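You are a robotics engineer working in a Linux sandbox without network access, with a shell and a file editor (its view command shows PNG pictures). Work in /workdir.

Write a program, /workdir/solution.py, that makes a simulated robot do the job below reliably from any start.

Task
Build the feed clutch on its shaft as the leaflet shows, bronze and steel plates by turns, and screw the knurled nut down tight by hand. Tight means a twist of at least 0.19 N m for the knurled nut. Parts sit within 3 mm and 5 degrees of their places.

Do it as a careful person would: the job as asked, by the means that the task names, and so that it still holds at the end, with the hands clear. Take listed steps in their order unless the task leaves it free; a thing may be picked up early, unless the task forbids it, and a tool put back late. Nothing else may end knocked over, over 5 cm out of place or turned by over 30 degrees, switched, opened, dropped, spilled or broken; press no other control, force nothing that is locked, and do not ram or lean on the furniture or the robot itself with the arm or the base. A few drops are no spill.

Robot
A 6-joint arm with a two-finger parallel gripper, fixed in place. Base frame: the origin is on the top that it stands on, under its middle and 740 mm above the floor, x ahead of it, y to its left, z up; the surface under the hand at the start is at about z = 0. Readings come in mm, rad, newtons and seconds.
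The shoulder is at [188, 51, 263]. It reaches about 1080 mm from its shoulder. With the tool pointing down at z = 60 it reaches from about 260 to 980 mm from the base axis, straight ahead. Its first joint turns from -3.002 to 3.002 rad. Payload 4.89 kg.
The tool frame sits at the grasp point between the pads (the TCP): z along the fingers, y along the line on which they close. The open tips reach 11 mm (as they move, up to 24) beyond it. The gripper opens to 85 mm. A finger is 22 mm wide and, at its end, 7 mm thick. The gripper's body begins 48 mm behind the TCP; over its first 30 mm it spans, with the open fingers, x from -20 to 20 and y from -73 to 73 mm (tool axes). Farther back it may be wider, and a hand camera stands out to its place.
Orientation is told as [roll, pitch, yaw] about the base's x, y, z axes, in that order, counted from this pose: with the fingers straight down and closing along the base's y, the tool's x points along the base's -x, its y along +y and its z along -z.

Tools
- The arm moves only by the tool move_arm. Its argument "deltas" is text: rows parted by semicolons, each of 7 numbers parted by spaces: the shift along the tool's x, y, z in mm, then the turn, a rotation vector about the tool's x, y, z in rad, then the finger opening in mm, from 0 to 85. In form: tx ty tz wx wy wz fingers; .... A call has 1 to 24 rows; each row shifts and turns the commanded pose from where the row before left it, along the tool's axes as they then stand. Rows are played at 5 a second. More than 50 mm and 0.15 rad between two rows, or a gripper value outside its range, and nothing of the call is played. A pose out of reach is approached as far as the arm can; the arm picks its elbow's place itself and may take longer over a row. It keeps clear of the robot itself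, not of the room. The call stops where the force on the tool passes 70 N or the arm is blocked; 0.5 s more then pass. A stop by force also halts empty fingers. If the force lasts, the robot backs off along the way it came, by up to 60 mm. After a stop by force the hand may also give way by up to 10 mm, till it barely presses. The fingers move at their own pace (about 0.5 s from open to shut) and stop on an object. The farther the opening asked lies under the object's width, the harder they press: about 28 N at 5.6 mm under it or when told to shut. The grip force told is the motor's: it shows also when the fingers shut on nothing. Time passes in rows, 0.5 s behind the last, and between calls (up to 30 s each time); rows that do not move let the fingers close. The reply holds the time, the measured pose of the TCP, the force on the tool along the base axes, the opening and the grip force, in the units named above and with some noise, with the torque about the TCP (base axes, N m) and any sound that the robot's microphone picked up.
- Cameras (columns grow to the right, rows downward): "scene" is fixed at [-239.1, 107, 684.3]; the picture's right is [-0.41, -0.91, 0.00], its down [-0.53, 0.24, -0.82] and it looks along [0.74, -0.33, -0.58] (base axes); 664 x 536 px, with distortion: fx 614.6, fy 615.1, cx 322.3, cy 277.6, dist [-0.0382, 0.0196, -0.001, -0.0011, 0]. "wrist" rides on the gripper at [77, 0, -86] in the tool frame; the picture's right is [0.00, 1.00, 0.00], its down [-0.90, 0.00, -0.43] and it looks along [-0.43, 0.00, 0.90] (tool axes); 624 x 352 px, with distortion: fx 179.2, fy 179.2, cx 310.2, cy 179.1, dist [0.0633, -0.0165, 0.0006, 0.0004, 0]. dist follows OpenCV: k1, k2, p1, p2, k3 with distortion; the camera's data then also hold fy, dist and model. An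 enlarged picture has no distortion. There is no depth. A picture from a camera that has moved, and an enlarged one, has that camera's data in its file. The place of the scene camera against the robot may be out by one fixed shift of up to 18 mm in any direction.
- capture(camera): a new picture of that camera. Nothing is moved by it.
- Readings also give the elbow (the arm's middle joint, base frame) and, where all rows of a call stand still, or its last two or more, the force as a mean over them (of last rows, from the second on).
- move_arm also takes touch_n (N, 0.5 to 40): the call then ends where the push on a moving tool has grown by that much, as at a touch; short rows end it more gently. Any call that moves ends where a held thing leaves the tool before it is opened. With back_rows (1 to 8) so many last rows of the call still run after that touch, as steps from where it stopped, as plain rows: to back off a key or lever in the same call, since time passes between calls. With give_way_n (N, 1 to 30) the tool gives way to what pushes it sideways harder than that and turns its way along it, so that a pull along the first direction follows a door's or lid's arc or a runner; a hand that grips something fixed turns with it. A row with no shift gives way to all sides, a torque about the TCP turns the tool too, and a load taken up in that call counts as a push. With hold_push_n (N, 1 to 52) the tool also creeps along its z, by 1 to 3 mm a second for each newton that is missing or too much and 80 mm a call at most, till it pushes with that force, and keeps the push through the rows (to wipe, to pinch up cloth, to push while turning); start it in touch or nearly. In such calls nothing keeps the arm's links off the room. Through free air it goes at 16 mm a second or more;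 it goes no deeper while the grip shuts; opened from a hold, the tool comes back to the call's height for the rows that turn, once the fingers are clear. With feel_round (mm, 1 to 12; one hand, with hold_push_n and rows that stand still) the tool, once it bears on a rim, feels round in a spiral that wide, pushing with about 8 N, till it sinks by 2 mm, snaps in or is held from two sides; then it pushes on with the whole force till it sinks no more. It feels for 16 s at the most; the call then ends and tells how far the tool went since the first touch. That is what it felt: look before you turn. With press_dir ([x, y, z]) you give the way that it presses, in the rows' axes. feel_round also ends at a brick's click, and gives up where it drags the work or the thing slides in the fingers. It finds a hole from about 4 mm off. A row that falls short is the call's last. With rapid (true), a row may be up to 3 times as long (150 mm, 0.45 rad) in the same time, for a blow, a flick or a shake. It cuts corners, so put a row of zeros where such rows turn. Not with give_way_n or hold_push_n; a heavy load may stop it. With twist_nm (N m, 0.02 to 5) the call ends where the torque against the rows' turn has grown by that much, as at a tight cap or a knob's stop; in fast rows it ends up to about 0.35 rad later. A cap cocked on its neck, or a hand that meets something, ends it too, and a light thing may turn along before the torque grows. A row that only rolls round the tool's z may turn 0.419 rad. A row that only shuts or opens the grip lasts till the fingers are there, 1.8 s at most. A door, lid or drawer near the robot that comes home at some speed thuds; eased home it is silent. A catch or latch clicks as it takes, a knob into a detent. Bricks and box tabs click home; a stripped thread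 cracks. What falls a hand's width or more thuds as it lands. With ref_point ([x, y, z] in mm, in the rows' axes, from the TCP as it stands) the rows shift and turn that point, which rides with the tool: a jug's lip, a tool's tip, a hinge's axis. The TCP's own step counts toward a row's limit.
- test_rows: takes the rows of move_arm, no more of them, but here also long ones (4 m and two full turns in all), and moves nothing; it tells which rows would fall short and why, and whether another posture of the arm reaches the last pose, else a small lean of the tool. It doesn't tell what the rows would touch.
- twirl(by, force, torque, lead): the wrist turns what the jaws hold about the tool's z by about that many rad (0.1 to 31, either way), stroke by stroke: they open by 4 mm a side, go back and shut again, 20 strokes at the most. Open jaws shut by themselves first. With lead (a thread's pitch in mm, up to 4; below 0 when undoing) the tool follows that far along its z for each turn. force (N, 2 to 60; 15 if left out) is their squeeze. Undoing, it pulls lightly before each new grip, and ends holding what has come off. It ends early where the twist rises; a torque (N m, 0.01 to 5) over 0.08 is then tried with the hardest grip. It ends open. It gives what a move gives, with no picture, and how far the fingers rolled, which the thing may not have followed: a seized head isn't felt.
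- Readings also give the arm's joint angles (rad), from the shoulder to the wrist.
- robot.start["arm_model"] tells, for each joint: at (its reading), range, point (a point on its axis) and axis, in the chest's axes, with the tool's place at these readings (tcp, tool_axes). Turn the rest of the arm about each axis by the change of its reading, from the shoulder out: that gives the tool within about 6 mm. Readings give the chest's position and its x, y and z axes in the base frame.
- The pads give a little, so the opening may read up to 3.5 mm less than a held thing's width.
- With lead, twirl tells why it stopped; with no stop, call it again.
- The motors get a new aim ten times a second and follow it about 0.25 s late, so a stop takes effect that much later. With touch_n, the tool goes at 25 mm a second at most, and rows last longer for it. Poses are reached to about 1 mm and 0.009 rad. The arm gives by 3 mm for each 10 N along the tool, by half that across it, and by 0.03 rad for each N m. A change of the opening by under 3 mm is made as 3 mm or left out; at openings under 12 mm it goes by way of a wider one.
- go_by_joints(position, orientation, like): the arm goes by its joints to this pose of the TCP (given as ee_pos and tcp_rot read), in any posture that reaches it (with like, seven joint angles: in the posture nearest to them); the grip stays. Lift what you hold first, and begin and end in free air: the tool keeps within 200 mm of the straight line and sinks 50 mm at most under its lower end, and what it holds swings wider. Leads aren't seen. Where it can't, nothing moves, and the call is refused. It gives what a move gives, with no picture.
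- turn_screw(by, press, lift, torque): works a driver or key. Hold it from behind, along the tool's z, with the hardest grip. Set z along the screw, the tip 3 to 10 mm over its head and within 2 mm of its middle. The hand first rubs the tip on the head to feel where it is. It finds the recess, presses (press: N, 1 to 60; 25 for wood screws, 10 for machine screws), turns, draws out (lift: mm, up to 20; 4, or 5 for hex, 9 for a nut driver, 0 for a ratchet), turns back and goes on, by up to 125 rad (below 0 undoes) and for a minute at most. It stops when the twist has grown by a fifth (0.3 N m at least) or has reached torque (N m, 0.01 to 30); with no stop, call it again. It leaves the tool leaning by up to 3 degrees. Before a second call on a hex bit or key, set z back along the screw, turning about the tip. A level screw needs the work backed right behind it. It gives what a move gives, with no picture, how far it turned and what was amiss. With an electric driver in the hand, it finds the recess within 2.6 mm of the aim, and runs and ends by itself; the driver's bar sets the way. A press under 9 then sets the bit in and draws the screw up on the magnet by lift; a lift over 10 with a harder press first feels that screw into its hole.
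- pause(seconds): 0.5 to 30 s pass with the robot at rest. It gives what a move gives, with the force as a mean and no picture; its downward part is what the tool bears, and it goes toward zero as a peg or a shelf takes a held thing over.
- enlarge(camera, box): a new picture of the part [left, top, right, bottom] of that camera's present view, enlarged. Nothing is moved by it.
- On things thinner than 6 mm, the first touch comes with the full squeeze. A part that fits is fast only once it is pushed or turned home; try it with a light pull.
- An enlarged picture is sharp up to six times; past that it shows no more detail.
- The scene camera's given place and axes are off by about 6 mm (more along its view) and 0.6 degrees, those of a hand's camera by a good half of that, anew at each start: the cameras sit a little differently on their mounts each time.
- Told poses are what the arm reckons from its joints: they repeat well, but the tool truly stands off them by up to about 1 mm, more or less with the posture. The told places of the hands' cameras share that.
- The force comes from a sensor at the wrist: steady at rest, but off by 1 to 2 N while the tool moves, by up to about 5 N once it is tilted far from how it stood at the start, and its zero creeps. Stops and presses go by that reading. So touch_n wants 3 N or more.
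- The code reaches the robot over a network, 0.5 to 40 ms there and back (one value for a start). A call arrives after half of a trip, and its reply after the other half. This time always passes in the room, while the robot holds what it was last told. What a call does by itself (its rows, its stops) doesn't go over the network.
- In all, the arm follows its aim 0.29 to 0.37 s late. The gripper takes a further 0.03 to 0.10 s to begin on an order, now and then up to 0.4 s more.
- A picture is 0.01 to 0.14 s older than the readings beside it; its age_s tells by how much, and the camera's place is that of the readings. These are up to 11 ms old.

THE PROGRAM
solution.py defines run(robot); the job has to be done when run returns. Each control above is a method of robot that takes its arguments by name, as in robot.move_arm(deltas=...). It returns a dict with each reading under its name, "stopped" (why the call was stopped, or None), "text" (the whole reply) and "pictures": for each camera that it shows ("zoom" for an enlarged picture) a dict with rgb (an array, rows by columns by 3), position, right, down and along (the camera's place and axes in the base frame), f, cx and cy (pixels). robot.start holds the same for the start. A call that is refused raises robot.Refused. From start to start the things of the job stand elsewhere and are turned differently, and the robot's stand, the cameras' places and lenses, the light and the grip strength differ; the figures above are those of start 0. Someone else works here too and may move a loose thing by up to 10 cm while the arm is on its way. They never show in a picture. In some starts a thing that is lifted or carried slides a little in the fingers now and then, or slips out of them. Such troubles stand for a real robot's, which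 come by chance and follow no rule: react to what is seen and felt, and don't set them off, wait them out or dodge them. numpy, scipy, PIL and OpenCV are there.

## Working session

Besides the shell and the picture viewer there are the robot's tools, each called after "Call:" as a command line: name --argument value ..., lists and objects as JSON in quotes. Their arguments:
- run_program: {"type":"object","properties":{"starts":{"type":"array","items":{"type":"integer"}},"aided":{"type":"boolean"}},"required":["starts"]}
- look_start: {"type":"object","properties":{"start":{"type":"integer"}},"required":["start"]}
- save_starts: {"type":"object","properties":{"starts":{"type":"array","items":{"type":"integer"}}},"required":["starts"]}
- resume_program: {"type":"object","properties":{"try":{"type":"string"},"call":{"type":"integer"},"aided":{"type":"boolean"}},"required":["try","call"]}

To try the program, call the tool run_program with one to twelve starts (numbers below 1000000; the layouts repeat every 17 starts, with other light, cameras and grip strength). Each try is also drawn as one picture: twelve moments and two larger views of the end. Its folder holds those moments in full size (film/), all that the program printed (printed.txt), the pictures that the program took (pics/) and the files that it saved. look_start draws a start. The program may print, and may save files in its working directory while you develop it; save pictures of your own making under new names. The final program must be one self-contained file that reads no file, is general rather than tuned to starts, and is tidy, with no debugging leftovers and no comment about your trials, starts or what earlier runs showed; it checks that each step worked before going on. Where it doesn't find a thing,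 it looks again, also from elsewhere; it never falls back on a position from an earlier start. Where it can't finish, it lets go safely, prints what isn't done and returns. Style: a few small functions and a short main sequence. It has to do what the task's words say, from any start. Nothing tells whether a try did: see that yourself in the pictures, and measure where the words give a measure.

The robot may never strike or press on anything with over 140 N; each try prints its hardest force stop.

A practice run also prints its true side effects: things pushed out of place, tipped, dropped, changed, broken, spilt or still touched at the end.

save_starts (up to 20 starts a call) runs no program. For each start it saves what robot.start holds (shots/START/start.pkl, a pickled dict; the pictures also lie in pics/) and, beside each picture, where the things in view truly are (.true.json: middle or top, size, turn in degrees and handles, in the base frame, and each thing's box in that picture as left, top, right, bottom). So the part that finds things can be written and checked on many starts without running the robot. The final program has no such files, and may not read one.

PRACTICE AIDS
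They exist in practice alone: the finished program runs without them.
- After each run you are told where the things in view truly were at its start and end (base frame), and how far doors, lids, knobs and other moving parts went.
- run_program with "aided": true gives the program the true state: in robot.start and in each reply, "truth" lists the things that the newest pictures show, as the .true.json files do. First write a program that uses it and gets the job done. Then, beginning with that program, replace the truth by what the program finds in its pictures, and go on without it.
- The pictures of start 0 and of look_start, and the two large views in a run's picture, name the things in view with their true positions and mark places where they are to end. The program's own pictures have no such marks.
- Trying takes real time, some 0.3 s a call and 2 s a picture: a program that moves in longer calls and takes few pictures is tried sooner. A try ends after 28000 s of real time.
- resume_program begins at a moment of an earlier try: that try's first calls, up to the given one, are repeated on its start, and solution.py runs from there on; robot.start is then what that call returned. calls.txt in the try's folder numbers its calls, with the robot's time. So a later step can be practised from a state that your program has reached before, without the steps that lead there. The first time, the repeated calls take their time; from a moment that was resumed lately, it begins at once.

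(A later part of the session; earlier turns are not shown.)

View /workdir/my/scene0.png

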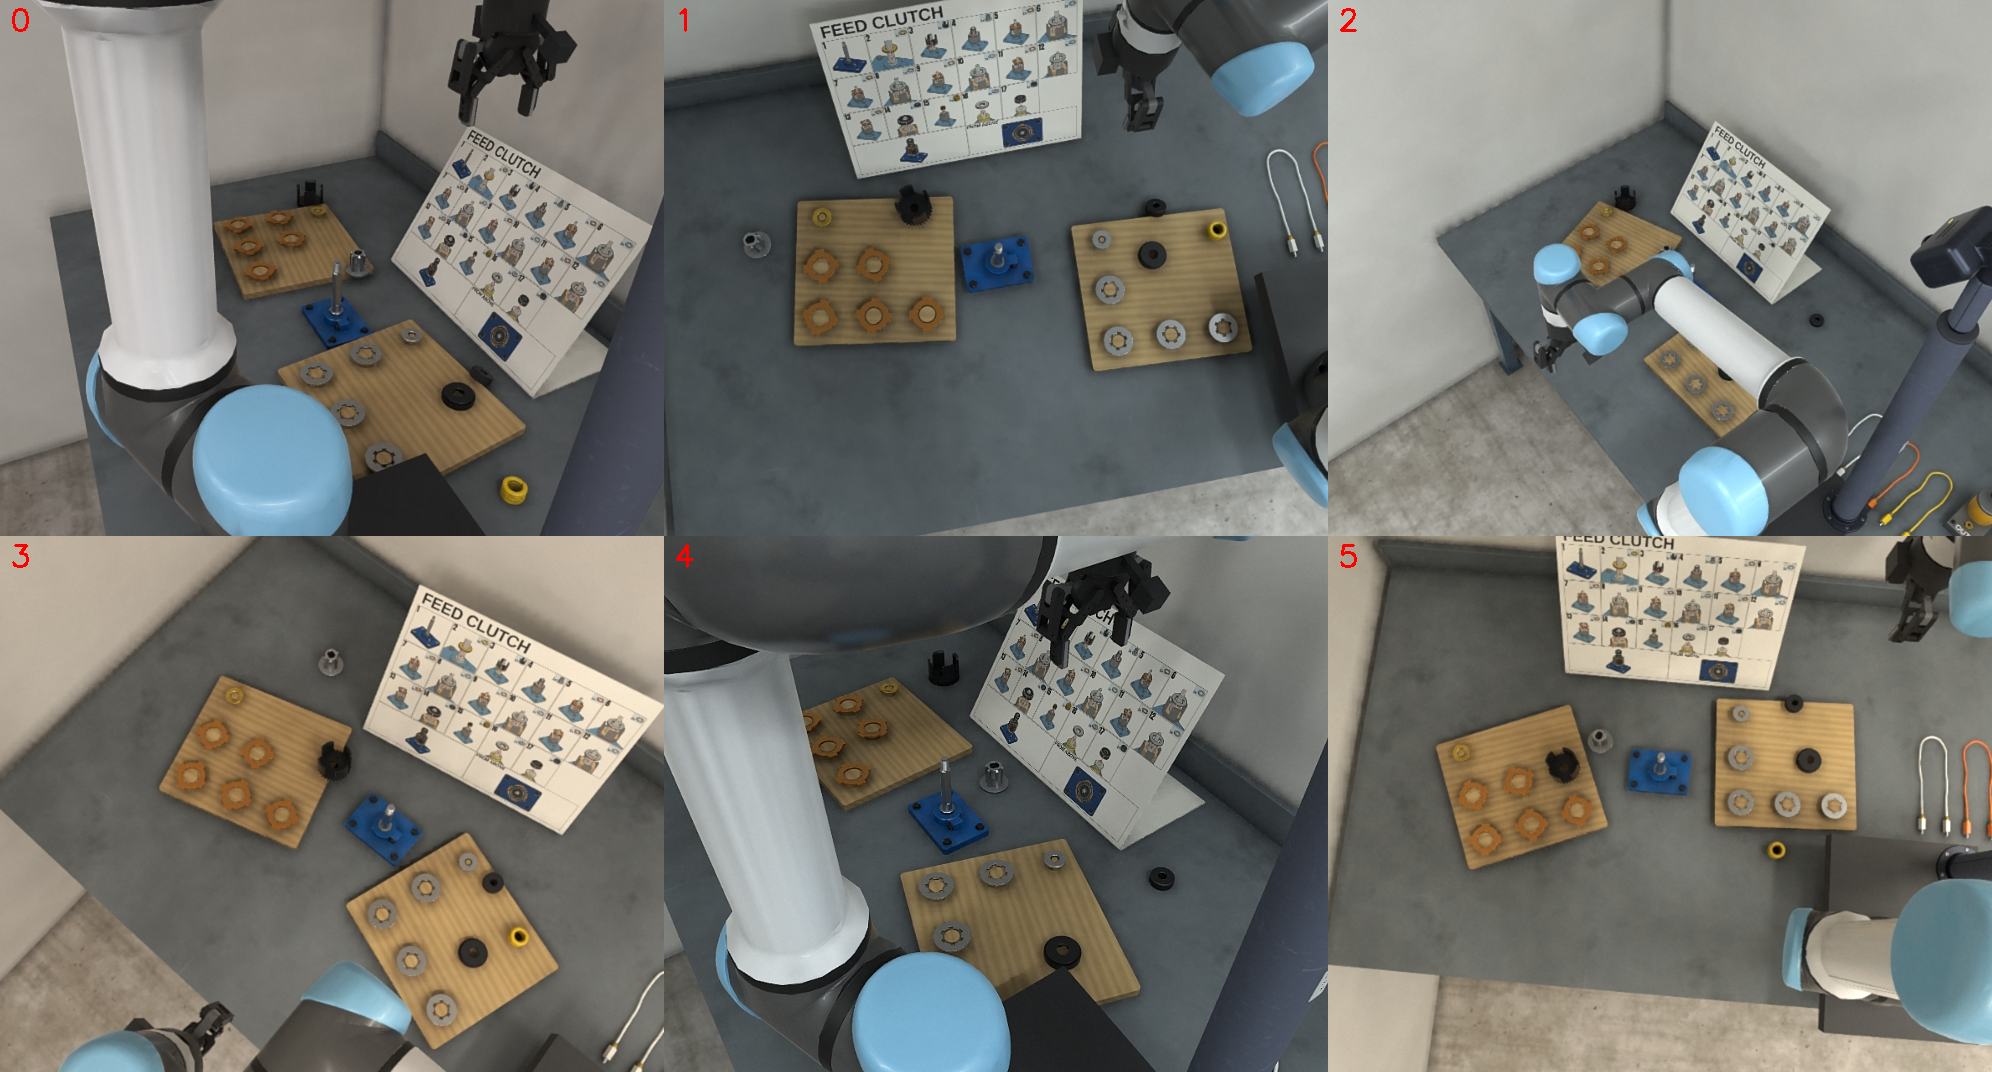

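View /workdir/my/scene1.png

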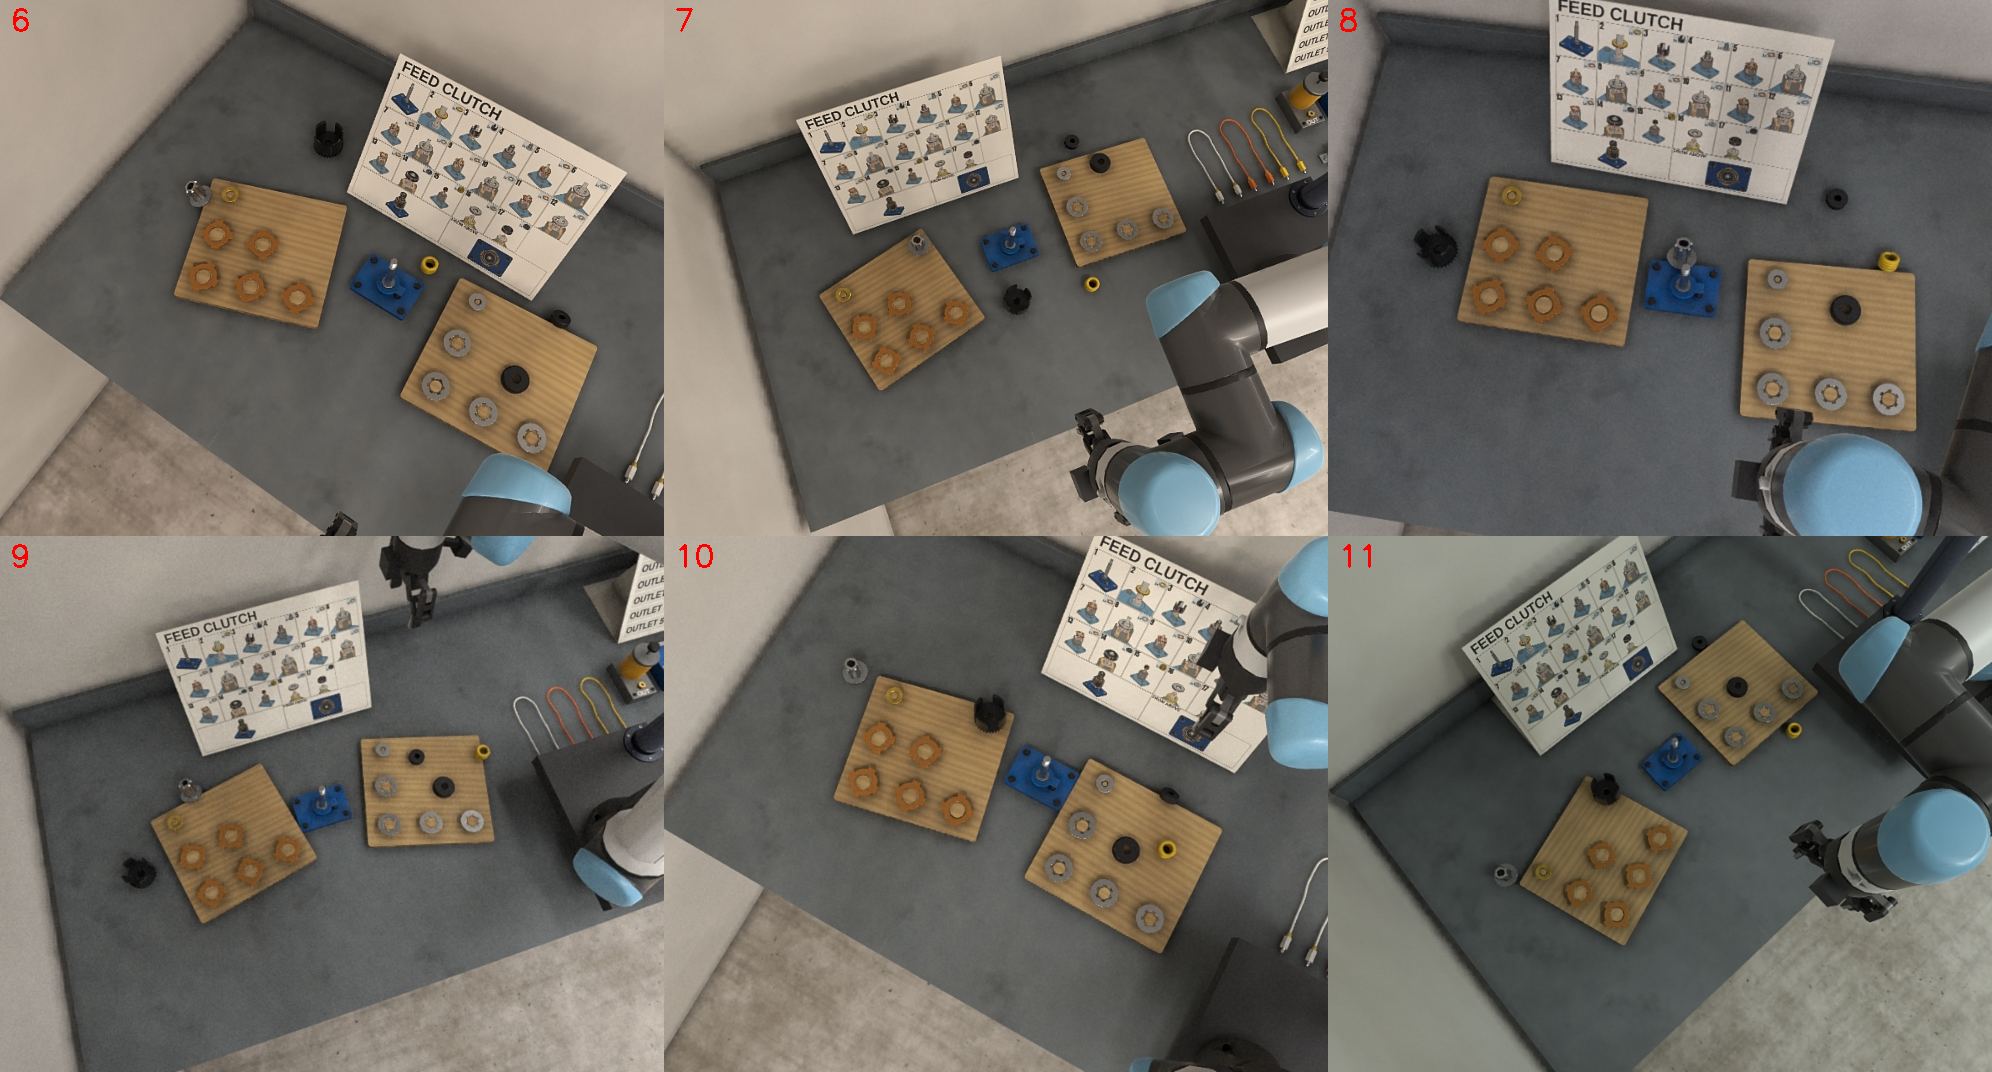

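View /workdir/my/scene2.png

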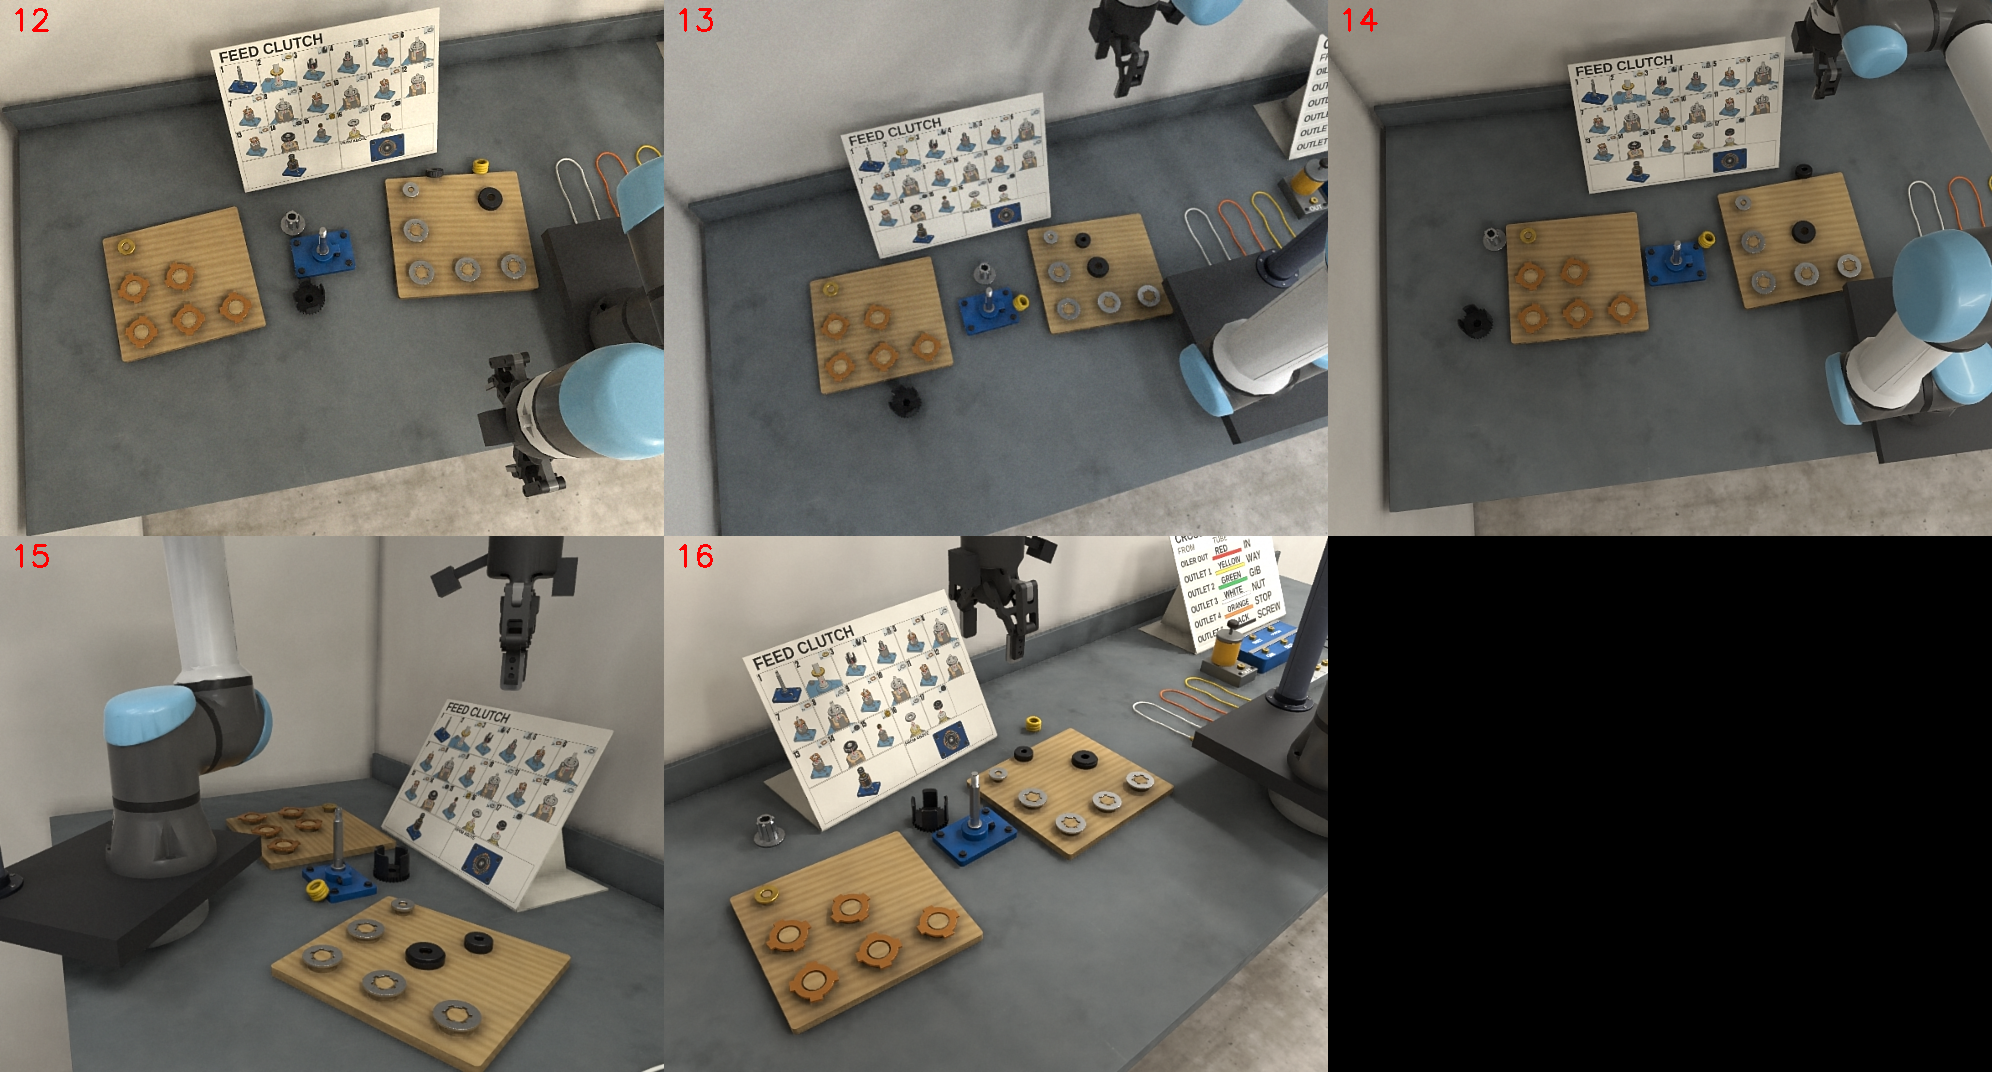

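View /workdir/my/wrist0.png

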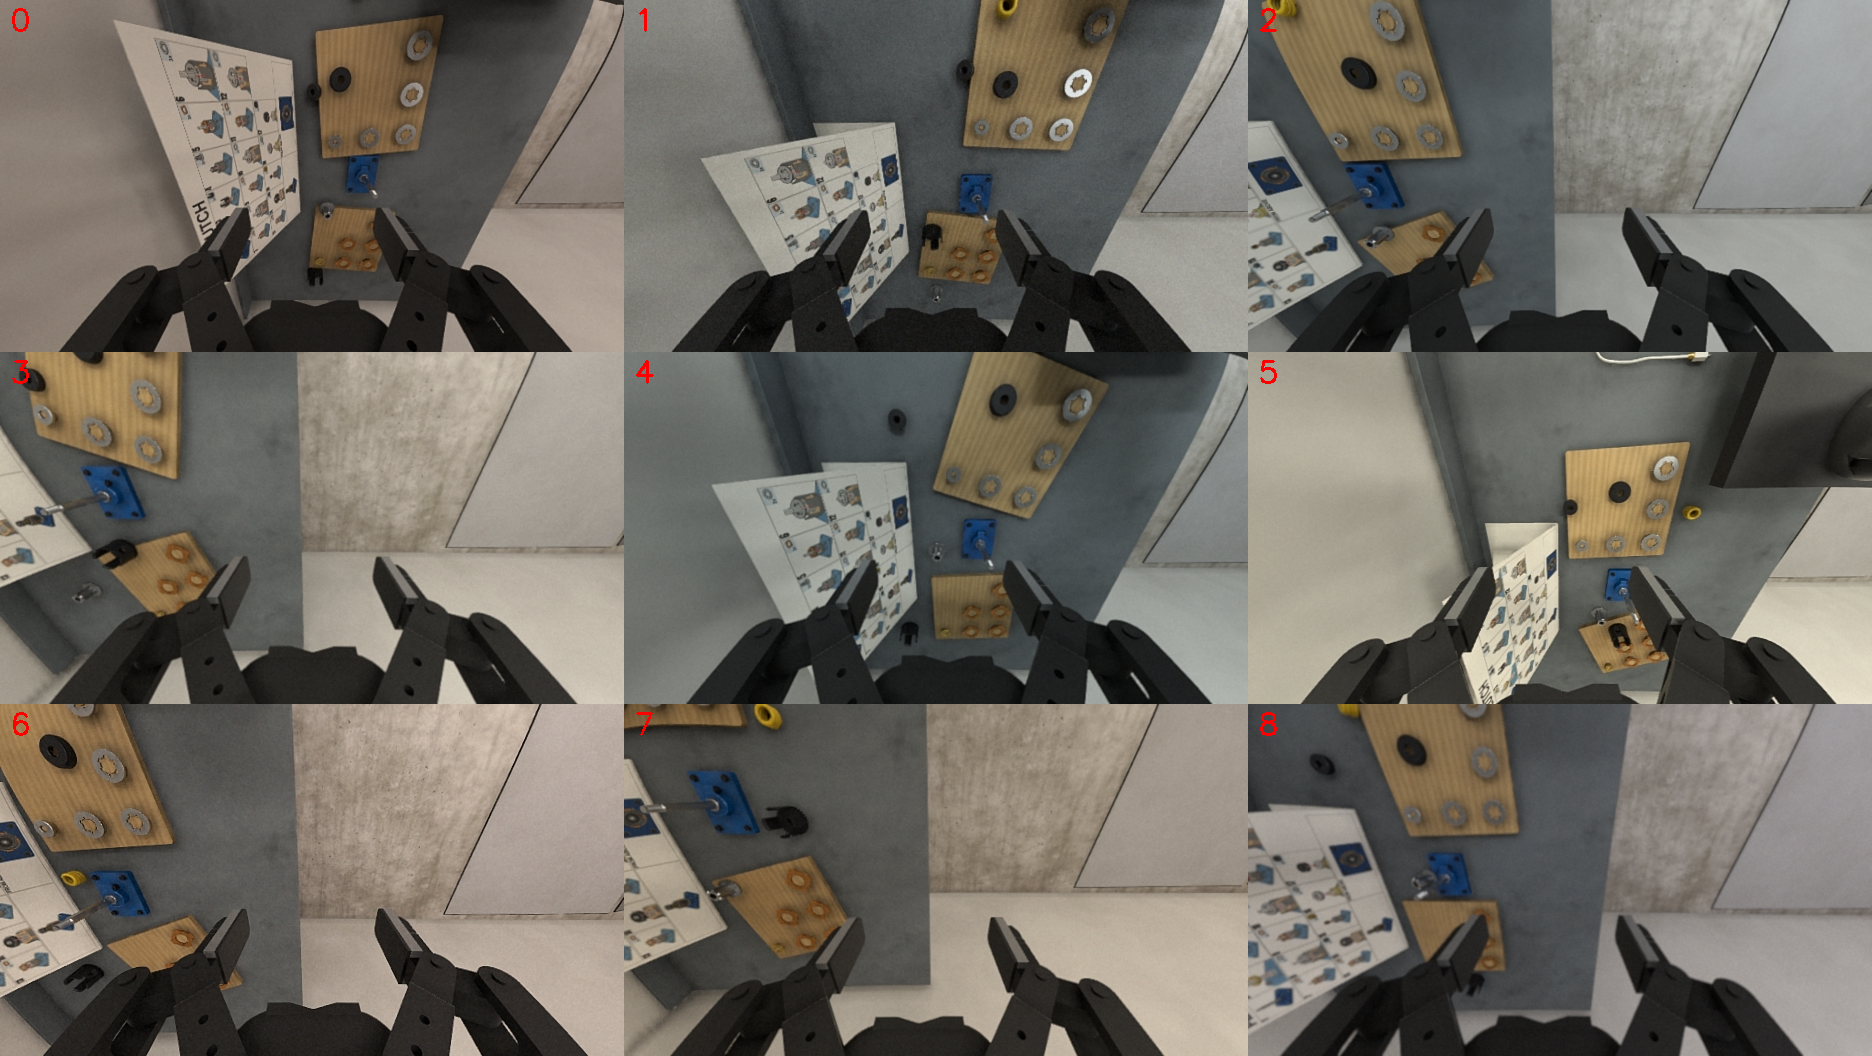

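View /workdir/my/wrist1.png

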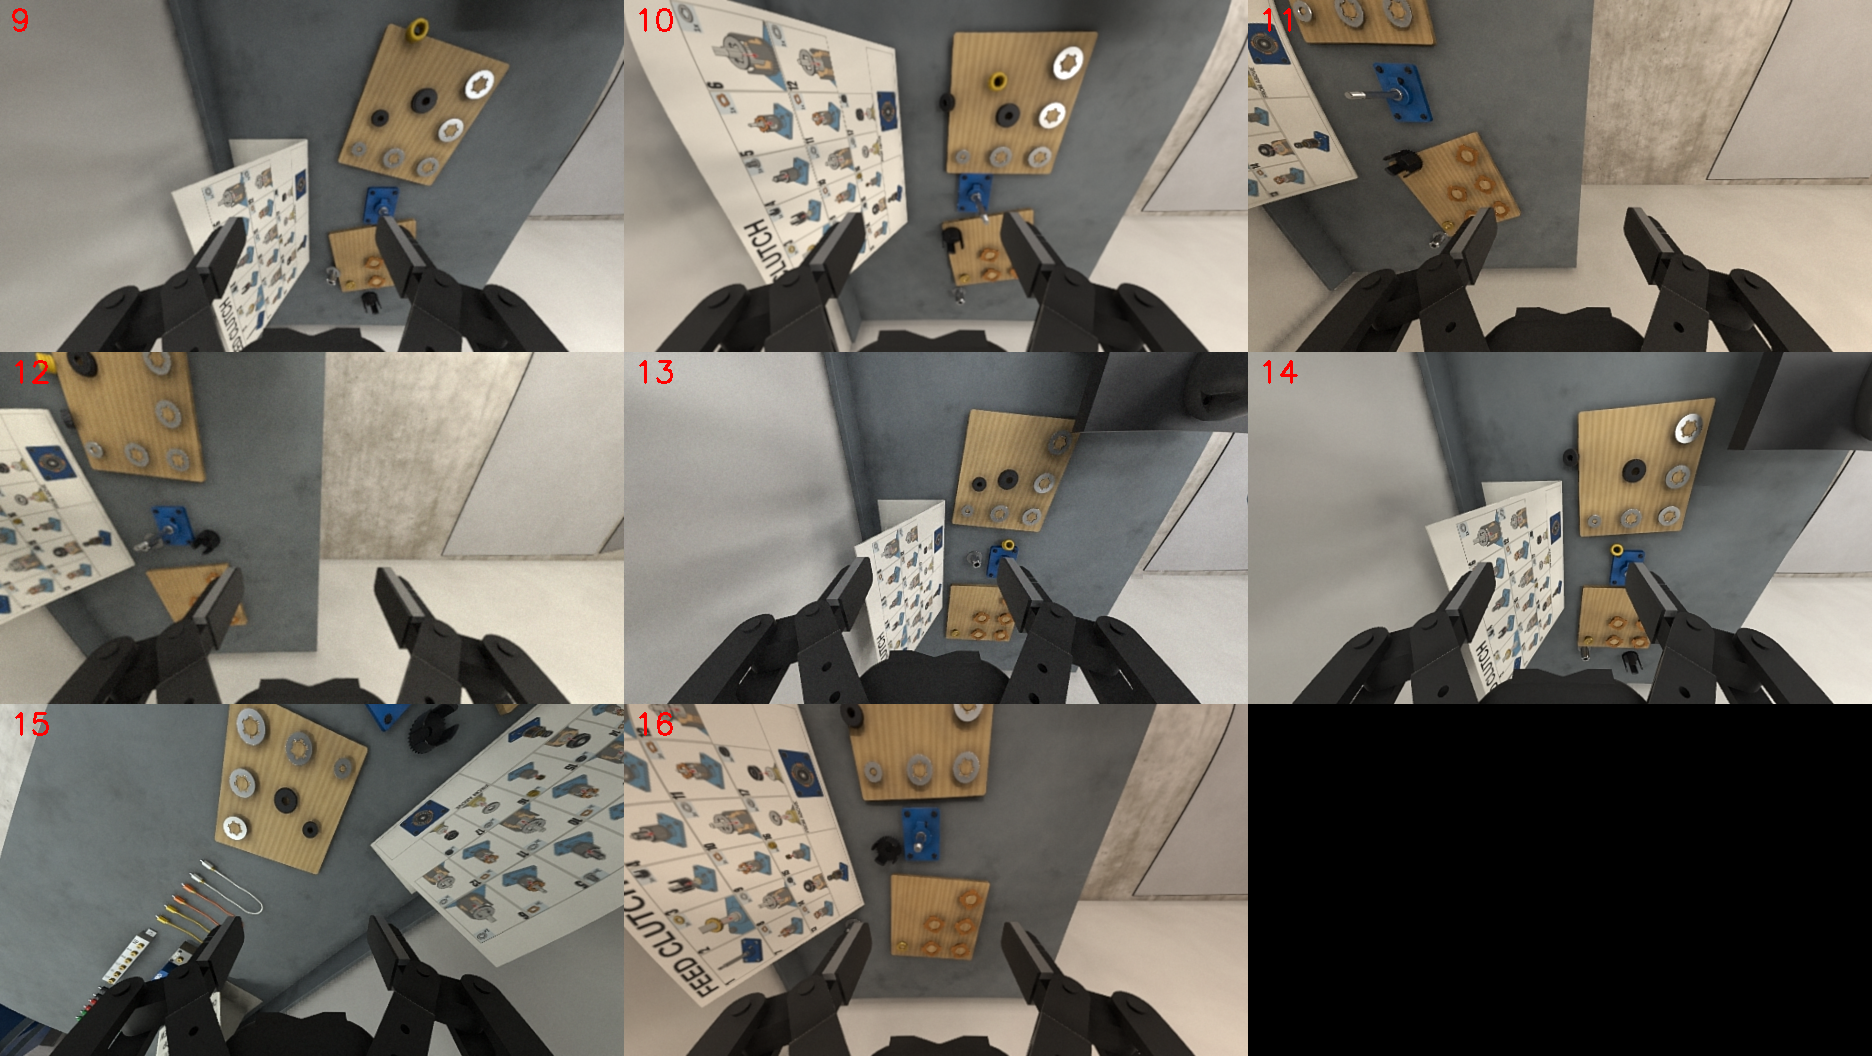

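```bash
cd /workdir; python3 -c "
import json
for i in range(17):
    d={}
    for c in ('scene','wrist'):
        for t in json.load(open(f'shots/{i}/pics/000_{c}.true.json'))['things']:
            d[(t['name'],tuple(t['centre']))]=t
    print('==',i,len(d))
    for k,t in sorted(d.items()):
        n=t['name']
        if n in('lugged bronze plate','splined steel plate') and i not in (1,15): continue
        print('  ',n[:16].ljust(16),[int(x) for x in t['centre']],int(t['yaw']),'tilt',t['tilt'],[int(x) for x in t['foot_top_z']],{a:b for a,b in t.items() if a not in ('name','centre','yaw','tilt','foot_top_z','size','box')} or '')
"
```

```text
== 0 16
   clutch drum      [945, -409, 24] -70 tilt 0 [0, 47] 
   clutch spring    [111, -335, 12] -101 tilt 0 [0, 23] 
   knurled nut      [299, -420, 15] 82 tilt 33 [-2, 32] 
   pressure plate   [274, -360, 21] -145 tilt 0 [14, 27] 
   splined hub      [637, -376, 35] -137 tilt 0 [14, 56] 
   spring collar    [415, -363, 27] -175 tilt 0 [24, 29] 
   thrust ring      [864, -394, 26] 175 tilt 0 [24, 28] 
== 1 16
   clutch drum      [699, -448, 38] -30 tilt 0 [14, 61] 
   clutch spring    [178, -314, 26] -116 tilt 0 [14, 37] 
   knurled nut      [271, -376, 14] -99 tilt 28 [-1, 29] 
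   lugged bronze pl [706, -255, 26] 172 tilt 0 [24, 28] 
   lugged bronze pl [784, -357, 26] -172 tilt 0 [24, 28] 
   lugged bronze pl [797, -268, 26] 164 tilt 0 [24, 28] 
   lugged bronze pl [875, -370, 26] 180 tilt 0 [24, 28] 
   lugged bronze pl [888, -281, 26] 156 tilt 0 [24, 28] 
   pressure plate   [298, -291, 21] -52 tilt 0 [14, 27] 
   splined hub      [989, -435, 21] -84 tilt 0 [0, 42] 
   splined steel pl [207, -143, 26] -98 tilt 0 [24, 27] 
   splined steel pl [299, -148, 26] -132 tilt 0 [24, 27] 
   splined steel pl [387, -242, 26] -64 tilt 0 [24, 27] 
   splined steel pl [391, -152, 26] -166 tilt 0 [24, 27] 
   spring collar    [382, -332, 27] 177 tilt 0 [24, 29] 
   thrust ring      [863, -459, 26] 172 tilt 0 [24, 28] 
== 2 16
   clutch drum      [948, -397, 24] 99 tilt 0 [0, 47] 
   clutch spring    [235, -320, 26] 93 tilt 0 [14, 37] 
   knurled nut      [306, -528, 7] 126 tilt 0 [0, 14] 
   pressure plate   [333, -243, 21] -47 tilt 0 [14, 27] 
   splined hub      [706, -353, 35] 66 tilt 0 [14, 56] 
   spring collar    [452, -330, 27] -178 tilt 0 [24, 29] 
   thrust ring      [939, -321, 26] -159 tilt 0 [24, 28] 
== 3 16
   clutch drum      [716, -358, 38] 22 tilt 0 [14, 61] 
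   clutch spring    [271, -319, 26] -127 tilt 0 [14, 37] 
   knurled nut      [359, -368, 21] -6 tilt 0 [14, 28] 
   pressure plate   [314, -248, 21] 80 tilt 0 [14, 27] 
   splined hub      [863, -525, 21] 64 tilt 0 [0, 42] 
   spring collar    [415, -369, 27] 161 tilt 0 [24, 29] 
   thrust ring      [952, -342, 26] -164 tilt 0 [24, 28] 
== 4 16
   clutch drum      [884, -484, 24] 125 tilt 0 [0, 47] 
   clutch spring    [120, -227, 12] 95 tilt 0 [0, 23] 
   knurled nut      [238, -475, 7] -165 tilt 0 [0, 14] 
   pressure plate   [209, -266, 21] 69 tilt 0 [14, 27] 
   splined hub      [557, -389, 21] 165 tilt 0 [0, 42] 
   spring collar    [343, -354, 27] 163 tilt 0 [24, 29] 
   thrust ring      [877, -358, 26] -177 tilt 0 [24, 28] 
== 5 16
   clutch drum      [658, -313, 38] -157 tilt 0 [14, 61] 
   clutch spring    [230, -188, 12] -31 tilt 0 [0, 23] 
   knurled nut      [210, -487, 21] -167 tilt 0 [14, 28] 
   pressure plate   [175, -372, 21] -133 tilt 0 [14, 27] 
   splined hub      [594, -379, 21] -15 tilt 0 [0, 42] 
   spring collar    [317, -454, 27] -177 tilt 0 [24, 29] 
   thrust ring      [862, -325, 26] -157 tilt 0 [24, 28] 
== 6 16
   clutch drum      [839, -530, 24] 23 tilt 0 [0, 47] 
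   clutch spring    [524, -406, 12] -122 tilt 0 [0, 23] 
   knurled nut      [265, -446, 14] -144 tilt 27 [-4, 32] 
   pressure plate   [285, -296, 21] -26 tilt 0 [14, 27] 
   splined hub      [990, -279, 29] 24 tilt 22 [-1, 58] 
   spring collar    [411, -385, 27] -176 tilt 0 [24, 29] 
   thrust ring      [930, -312, 26] -160 tilt 0 [24, 28] 
== 7 16
   clutch drum      [602, -199, 24] -38 tilt 0 [0, 47] 
   clutch spring    [426, -174, 12] 58 tilt 0 [0, 23] 
   knurled nut      [324, -526, 7] 79 tilt 0 [0, 14] 
   pressure plate   [286, -445, 21] -12 tilt 0 [14, 27] 
   splined hub      [767, -401, 35] -131 tilt 0 [14, 56] 
   spring collar    [384, -446, 27] 178 tilt 0 [24, 29] 
   thrust ring      [964, -347, 26] -165 tilt 0 [24, 28] 
== 8 16
   clutch drum      [1041, -286, 24] 24 tilt 0 [0, 47] 
   clutch spring    [283, -366, 18] -112 tilt 32 [-3, 38] 
   knurled nut      [374, -471, 7] 177 tilt 0 [0, 14] 
   pressure plate   [350, -272, 21] -161 tilt 0 [14, 27] 
   splined hub      [629, -334, 28] 77 tilt 20 [-2, 58] 
   spring collar    [467, -307, 27] -177 tilt 0 [24, 29] 
   thrust ring      [931, -393, 26] 179 tilt 0 [24, 28] 
== 9 16
   clutch drum      [1039, -251, 24] -107 tilt 0 [0, 47] 
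   clutch spring    [226, -285, 26] 149 tilt 0 [14, 37] 
   knurled nut      [375, -322, 21] 43 tilt 0 [14, 28] 
   pressure plate   [342, -234, 21] 66 tilt 0 [14, 27] 
   splined hub      [893, -404, 28] 9 tilt 21 [-1, 57] 
   spring collar    [444, -361, 27] 164 tilt 0 [24, 29] 
   thrust ring      [940, -336, 26] -167 tilt 0 [24, 28] 
== 10 16
   clutch drum      [712, -381, 38] -51 tilt 0 [14, 61] 
   clutch spring    [306, -311, 26] 129 tilt 0 [14, 37] 
   knurled nut      [343, -407, 17] 169 tilt 45 [-4, 37] 
   pressure plate   [370, -275, 21] 179 tilt 0 [14, 27] 
   splined hub      [996, -342, 21] -83 tilt 0 [0, 42] 
   spring collar    [461, -366, 27] 179 tilt 0 [24, 29] 
   thrust ring      [894, -330, 26] -168 tilt 0 [24, 28] 
== 11 16
   clutch drum      [681, -315, 38] 167 tilt 0 [14, 61] 
   clutch spring    [259, -146, 12] -60 tilt 0 [0, 23] 
   knurled nut      [267, -459, 7] 167 tilt 0 [0, 14] 
   pressure plate   [285, -310, 21] 180 tilt 0 [14, 27] 
   splined hub      [963, -320, 21] -120 tilt 0 [0, 42] 
   spring collar    [377, -400, 27] 180 tilt 0 [24, 29] 
   thrust ring      [896, -266, 26] -161 tilt 0 [24, 28] 
== 12 16
   clutch drum      [613, -187, 24] -38 tilt 0 [0, 47] 
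   clutch spring    [208, -407, 18] -92 tilt 35 [-1, 38] 
   knurled nut      [307, -410, 18] 173 tilt 49 [-1, 36] 
   pressure plate   [208, -329, 21] 90 tilt 0 [14, 27] 
   splined hub      [619, -352, 21] -108 tilt 0 [0, 42] 
   spring collar    [368, -375, 27] 174 tilt 0 [24, 29] 
   thrust ring      [955, -352, 26] -175 tilt 0 [24, 28] 
== 13 16
   clutch drum      [738, -127, 24] 154 tilt 0 [0, 47] 
   clutch spring    [448, -271, 18] 48 tilt 32 [-4, 40] 
   knurled nut      [262, -380, 21] -177 tilt 0 [14, 28] 
   pressure plate   [251, -307, 21] 174 tilt 0 [14, 27] 
   splined hub      [505, -365, 21] -134 tilt 0 [0, 42] 
   spring collar    [334, -406, 27] 174 tilt 0 [24, 29] 
   thrust ring      [848, -412, 26] 178 tilt 0 [24, 28] 
== 14 16
   clutch drum      [891, -246, 24] -118 tilt 0 [0, 47] 
   clutch spring    [399, -366, 18] 1 tilt 31 [-2, 38] 
   knurled nut      [164, -499, 14] 67 tilt 25 [-3, 30] 
   pressure plate   [192, -358, 21] 48 tilt 0 [14, 27] 
   splined hub      [846, -426, 21] -147 tilt 0 [0, 42] 
   spring collar    [310, -436, 27] -176 tilt 0 [24, 29] 
   thrust ring      [771, -418, 26] 179 tilt 0 [24, 28] 
== 15 16
   clutch drum      [325, 274, 24] 112 tilt 0 [0, 47] 
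   clutch spring    [240, 141, 18] 4 tilt 30 [-3, 39] 
   knurled nut      [496, 53, 21] -103 tilt 0 [14, 28] 
   lugged bronze pl [-12, 418, 26] -61 tilt 0 [24, 28] 
   lugged bronze pl [52, 481, 26] -37 tilt 0 [24, 28] 
   lugged bronze pl [53, 353, 26] -53 tilt 0 [24, 28] 
   lugged bronze pl [117, 416, 26] -29 tilt 0 [24, 28] 
   lugged bronze pl [118, 288, 26] -45 tilt 0 [24, 28] 
   parts board      [434, -3, 14] -20 tilt 0 [0, 27] 
   pressure plate   [436, 1, 21] -20 tilt 0 [14, 27] 
   splined steel pl [319, -52, 26] -3 tilt 0 [24, 27] 
   splined steel pl [350, 33, 26] 99 tilt 0 [24, 27] 
   splined steel pl [405, -83, 26] 31 tilt 0 [24, 27] 
   splined steel pl [492, -115, 26] 65 tilt 0 [24, 27] 
   spring collar    [381, 117, 27] -20 tilt 0 [24, 29] 
   thrust ring      [116, 545, 26] -45 tilt 0 [24, 28] 
== 16 16
   clutch drum      [602, -407, 24] 9 tilt 0 [0, 47] 
   clutch spring    [265, -515, 12] 97 tilt 0 [0, 23] 
   knurled nut      [362, -437, 21] -36 tilt 0 [14, 28] 
   pressure plate   [282, -353, 21] -22 tilt 0 [14, 27] 
   splined hub      [837, -537, 21] -123 tilt 0 [0, 42] 
   spring collar    [446, -413, 27] -178 tilt 0 [24, 29] 
   thrust ring      [902, -395, 26] 174 tilt 0 [24, 28] 
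```

```bash
cd /workdir; cat > solution.py <<'E'
import numpy as np, cv2
def run(robot):
    for i,b in enumerate([[220,40,335,130],[320,25,440,120],[225,95,345,195],[330,85,445,175],[265,195,365,325],[100,215,200,320],[385,150,520,250]]):
        r=robot.enlarge(camera='scene',box=b)
        z=r['pictures']['zoom']
        print({k:(v if k!='rgb' else v.shape) for k,v in z.items()})
        print(r['text'])
    print([a for a in dir(robot) if not a.startswith('_')])
E
```

```text
(no output)
```

Call:
run_program --starts '[12]'

```text
start 12: the program ran to its end; ended at 0 s after 7 calls; force stops 0; side effects: none; picture: runs/002_start12/film.png
truly, at the start (base frame, mm): thrust ring middle [955.0, -352.0, 26.0], turned -175.0 degrees; clutch drum middle [613.0, -187.0, 24.0], turned -38.0 degrees; splined hub middle [619.0, -352.0, 21.0], turned -108.0 degrees; lugged bronze plate middle [939.0, -173.0, 26.0], turned 169.0 degrees; splined steel plate middle [387.0, -196.0, 26.0], turned -169.0 degrees; lugged bronze plate middle [848.0, -181.0, 26.0], turned 177.0 degrees; splined steel plate middle [296.0, -186.0, 26.0], turned -135.0 degrees; lugged bronze plate middle [756.0, -190.0, 26.0], turned -175.0 degrees; splined steel plate middle [204.0, -176.0, 26.0], turned -101.0 degrees; lugged bronze plate middle [947.0, -263.0, 26.0], turned -167.0 degrees; splined steel plate middle [378.0, -285.0, 26.0], turned -67.0 degrees; lugged bronze plate middle [856.0, -271.0, 26.0], turned -159.0 degrees; pressure plate middle [208.0, -329.0, 21.0], turned 90.0 degrees; clutch spring middle [208.0, -407.0, 18.0], turned -92.0 degrees; spring collar middle [368.0, -375.0, 27.0], turned 174.0 degrees; knurled nut middle [307.0, -410.0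, 18.0], turned 173.0 degrees
truly, at the end (base frame, mm): thrust ring middle [955.0, -352.0, 26.0], turned -175.0 degrees; clutch drum middle [613.0, -187.0, 24.0], turned -38.0 degrees; splined hub middle [619.0, -352.0, 21.0], turned -108.0 degrees; lugged bronze plate middle [939.0, -173.0, 26.0], turned 169.0 degrees; splined steel plate middle [387.0, -196.0, 26.0], turned -169.0 degrees; lugged bronze plate middle [848.0, -181.0, 26.0], turned 177.0 degrees; splined steel plate middle [296.0, -186.0, 26.0], turned -135.0 degrees; lugged bronze plate middle [756.0, -190.0, 26.0], turned -175.0 degrees; splined steel plate middle [204.0, -176.0, 26.0], turned -101.0 degrees; lugged bronze plate middle [947.0, -263.0, 26.0], turned -167.0 degrees; splined steel plate middle [378.0, -285.0, 26.0], turned -67.0 degrees; lugged bronze plate middle [856.0, -271.0, 26.0], turned -159.0 degrees; pressure plate middle [208.0, -329.0, 21.0], turned 90.0 degrees; clutch spring middle [208.0, -407.0, 18.0], turned -92.0 degrees; spring collar middle [368.0, -375.0, 27.0], turned 174.0 degrees; knurled nut middle [307.0, -410.0, 18.0], turned 173.0 degrees
{'position': array([ 636.1,  119. , 1089.6]), 'right': array([-0.9851,  0.1719,  0.    ]), 'down': array([ 0.164 ,  0.9397, -0.3002]), 'along': array([-0.0516, -0.2957, -0.9539]), 'f': 3291.8, 'cx': 590.1, 'cy': 1377.9, 'age_s': 0.067, 'rgb': (536, 664, 3)}
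5.74 times; it has an f, cx and cy of its own
{'position': array([ 636.1,  119. , 1089.6]), 'right': array([-0.9851,  0.1719,  0.    ]), 'down': array([ 0.164 ,  0.9397, -0.3002]), 'along': array([-0.0516, -0.2957, -0.9539]), 'f': 3143.4, 'cx': 12.3, 'cy': 1397.9, 'age_s': 0.087, 'rgb': (536, 664, 3)}
5.48 times; it has an f, cx and cy of its own
{'position': array([ 636.1,  119. , 1089.6]), 'right': array([-0.9851,  0.1719,  0.    ]), 'down': array([ 0.164 ,  0.9397, -0.3002]), 'along': array([-0.0516, -0.2957, -0.9539]), 'f': 3058.9, 'cx': 531.3, 'cy': 977.0, 'age_s': 0.107, 'rgb': (536, 664, 3)}
5.34 times; it has an f, cx and cy of its own
{'position': array([ 636.1,  119. , 1089.6]), 'right': array([-0.9851,  0.1719,  0.    ]), 'down': array([ 0.164 ,  0.9397, -0.3002]), 'along': array([-0.0516, -0.2957, -0.9539]), 'f': 3287.1, 'cx': -44.4, 'cy': 1116.8, 'age_s': 0.117, 'rgb': (536, 664, 3)}
5.74 times; it has an f, cx and cy of its own
{'position': array([ 636.1,  119. , 1089.6]), 'right': array([-0.9851,  0.1719,  0.    ]), 'down': array([ 0.164 ,  0.9397, -0.3002]), 'along': array([-0.0516, -0.2957, -0.9539]), 'f': 2364.9, 'cx': 361.9, 'cy': 340.7, 'age_s': 0.06, 'rgb': (536, 664, 3)}
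4.13 times; it has an f, cx and cy of its own
{'position': array([ 636.1,  119. , 1089.6]), 'right': array([-0.9851,  0.1719,  0.    ]), 'down': array([ 0.164 ,  0.9397, -0.3002]), 'along': array([-0.0516, -0.2957, -0.9539]), 'f': 2915.1, 'cx': 1211.1, 'cy': 319.1, 'age_s': 0.08, 'rgb': (536, 664, 3)}
5.09 times; it has an f, cx and cy of its own
{'position': array([ 636.1,  119. , 1089.6]), 'right': array([-0.9851,  0.1719,  0.    ]), 'down': array([ 0.164 ,  0.9397, -0.3002]), 'along': array([-0.0516, -0.2957, -0.9539]), 'f': 2792.6, 'cx': -305.9, 'cy': 647.5, 'age_s': 0.09, 'rgb': (536, 664, 3)}
4.87 times; it has an f, cx and cy of its own
['Refused', 'start']
```

```bash
cd /workdir; ls -R runs/002_start12 | head -60; cat runs/002_start12/calls.txt; python3 -c "
import cv2,glob,numpy as np
f=sorted(glob.glob('runs/002_start12/pics/*zoom*.png'));print(f)
im=[cv2.imread(x) for x in f]
cv2.imwrite('my/a.png',np.vstack([np.hstack(im[:2]),np.hstack(im[2:4])]))
cv2.imwrite('my/b.png',np.hstack(im[4:7]))
"
```

```text
runs/002_start12:
calls.txt
film
film.png
pics
printed.txt
solution.py

runs/002_start12/film:
00_0s.png
01_0s.png
02_0s.png
03_0s.png
04_0s.png
05_0s.png
06_0s.png
07_0s.png
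08_0s.png
09_0s.png
10_0s.png
11_0s.png

runs/002_start12/pics:
000_scene.json
000_scene.png
000_wrist.json
000_wrist.png
001_zoom.json
001_zoom.png
002_zoom.json
002_zoom.png
003_zoom.json
003_zoom.png
004_zoom.json
004_zoom.png
005_zoom.json
005_zoom.png
006_zoom.json
006_zoom.png
007_zoom.json
007_zoom.png
1 0.0 s enlarge
2 0.1 s enlarge
3 0.1 s enlarge
4 0.1 s enlarge
5 0.1 s enlarge
6 0.1 s enlarge
7 0.1 s enlarge
['runs/002_start12/pics/001_zoom.png', 'runs/002_start12/pics/002_zoom.png', 'runs/002_start12/pics/003_zoom.png', 'runs/002_start12/pics/004_zoom.png', 'runs/002_start12/pics/005_zoom.png', 'runs/002_start12/pics/006_zoom.png', 'runs/002_start12/pics/007_zoom.png']
```

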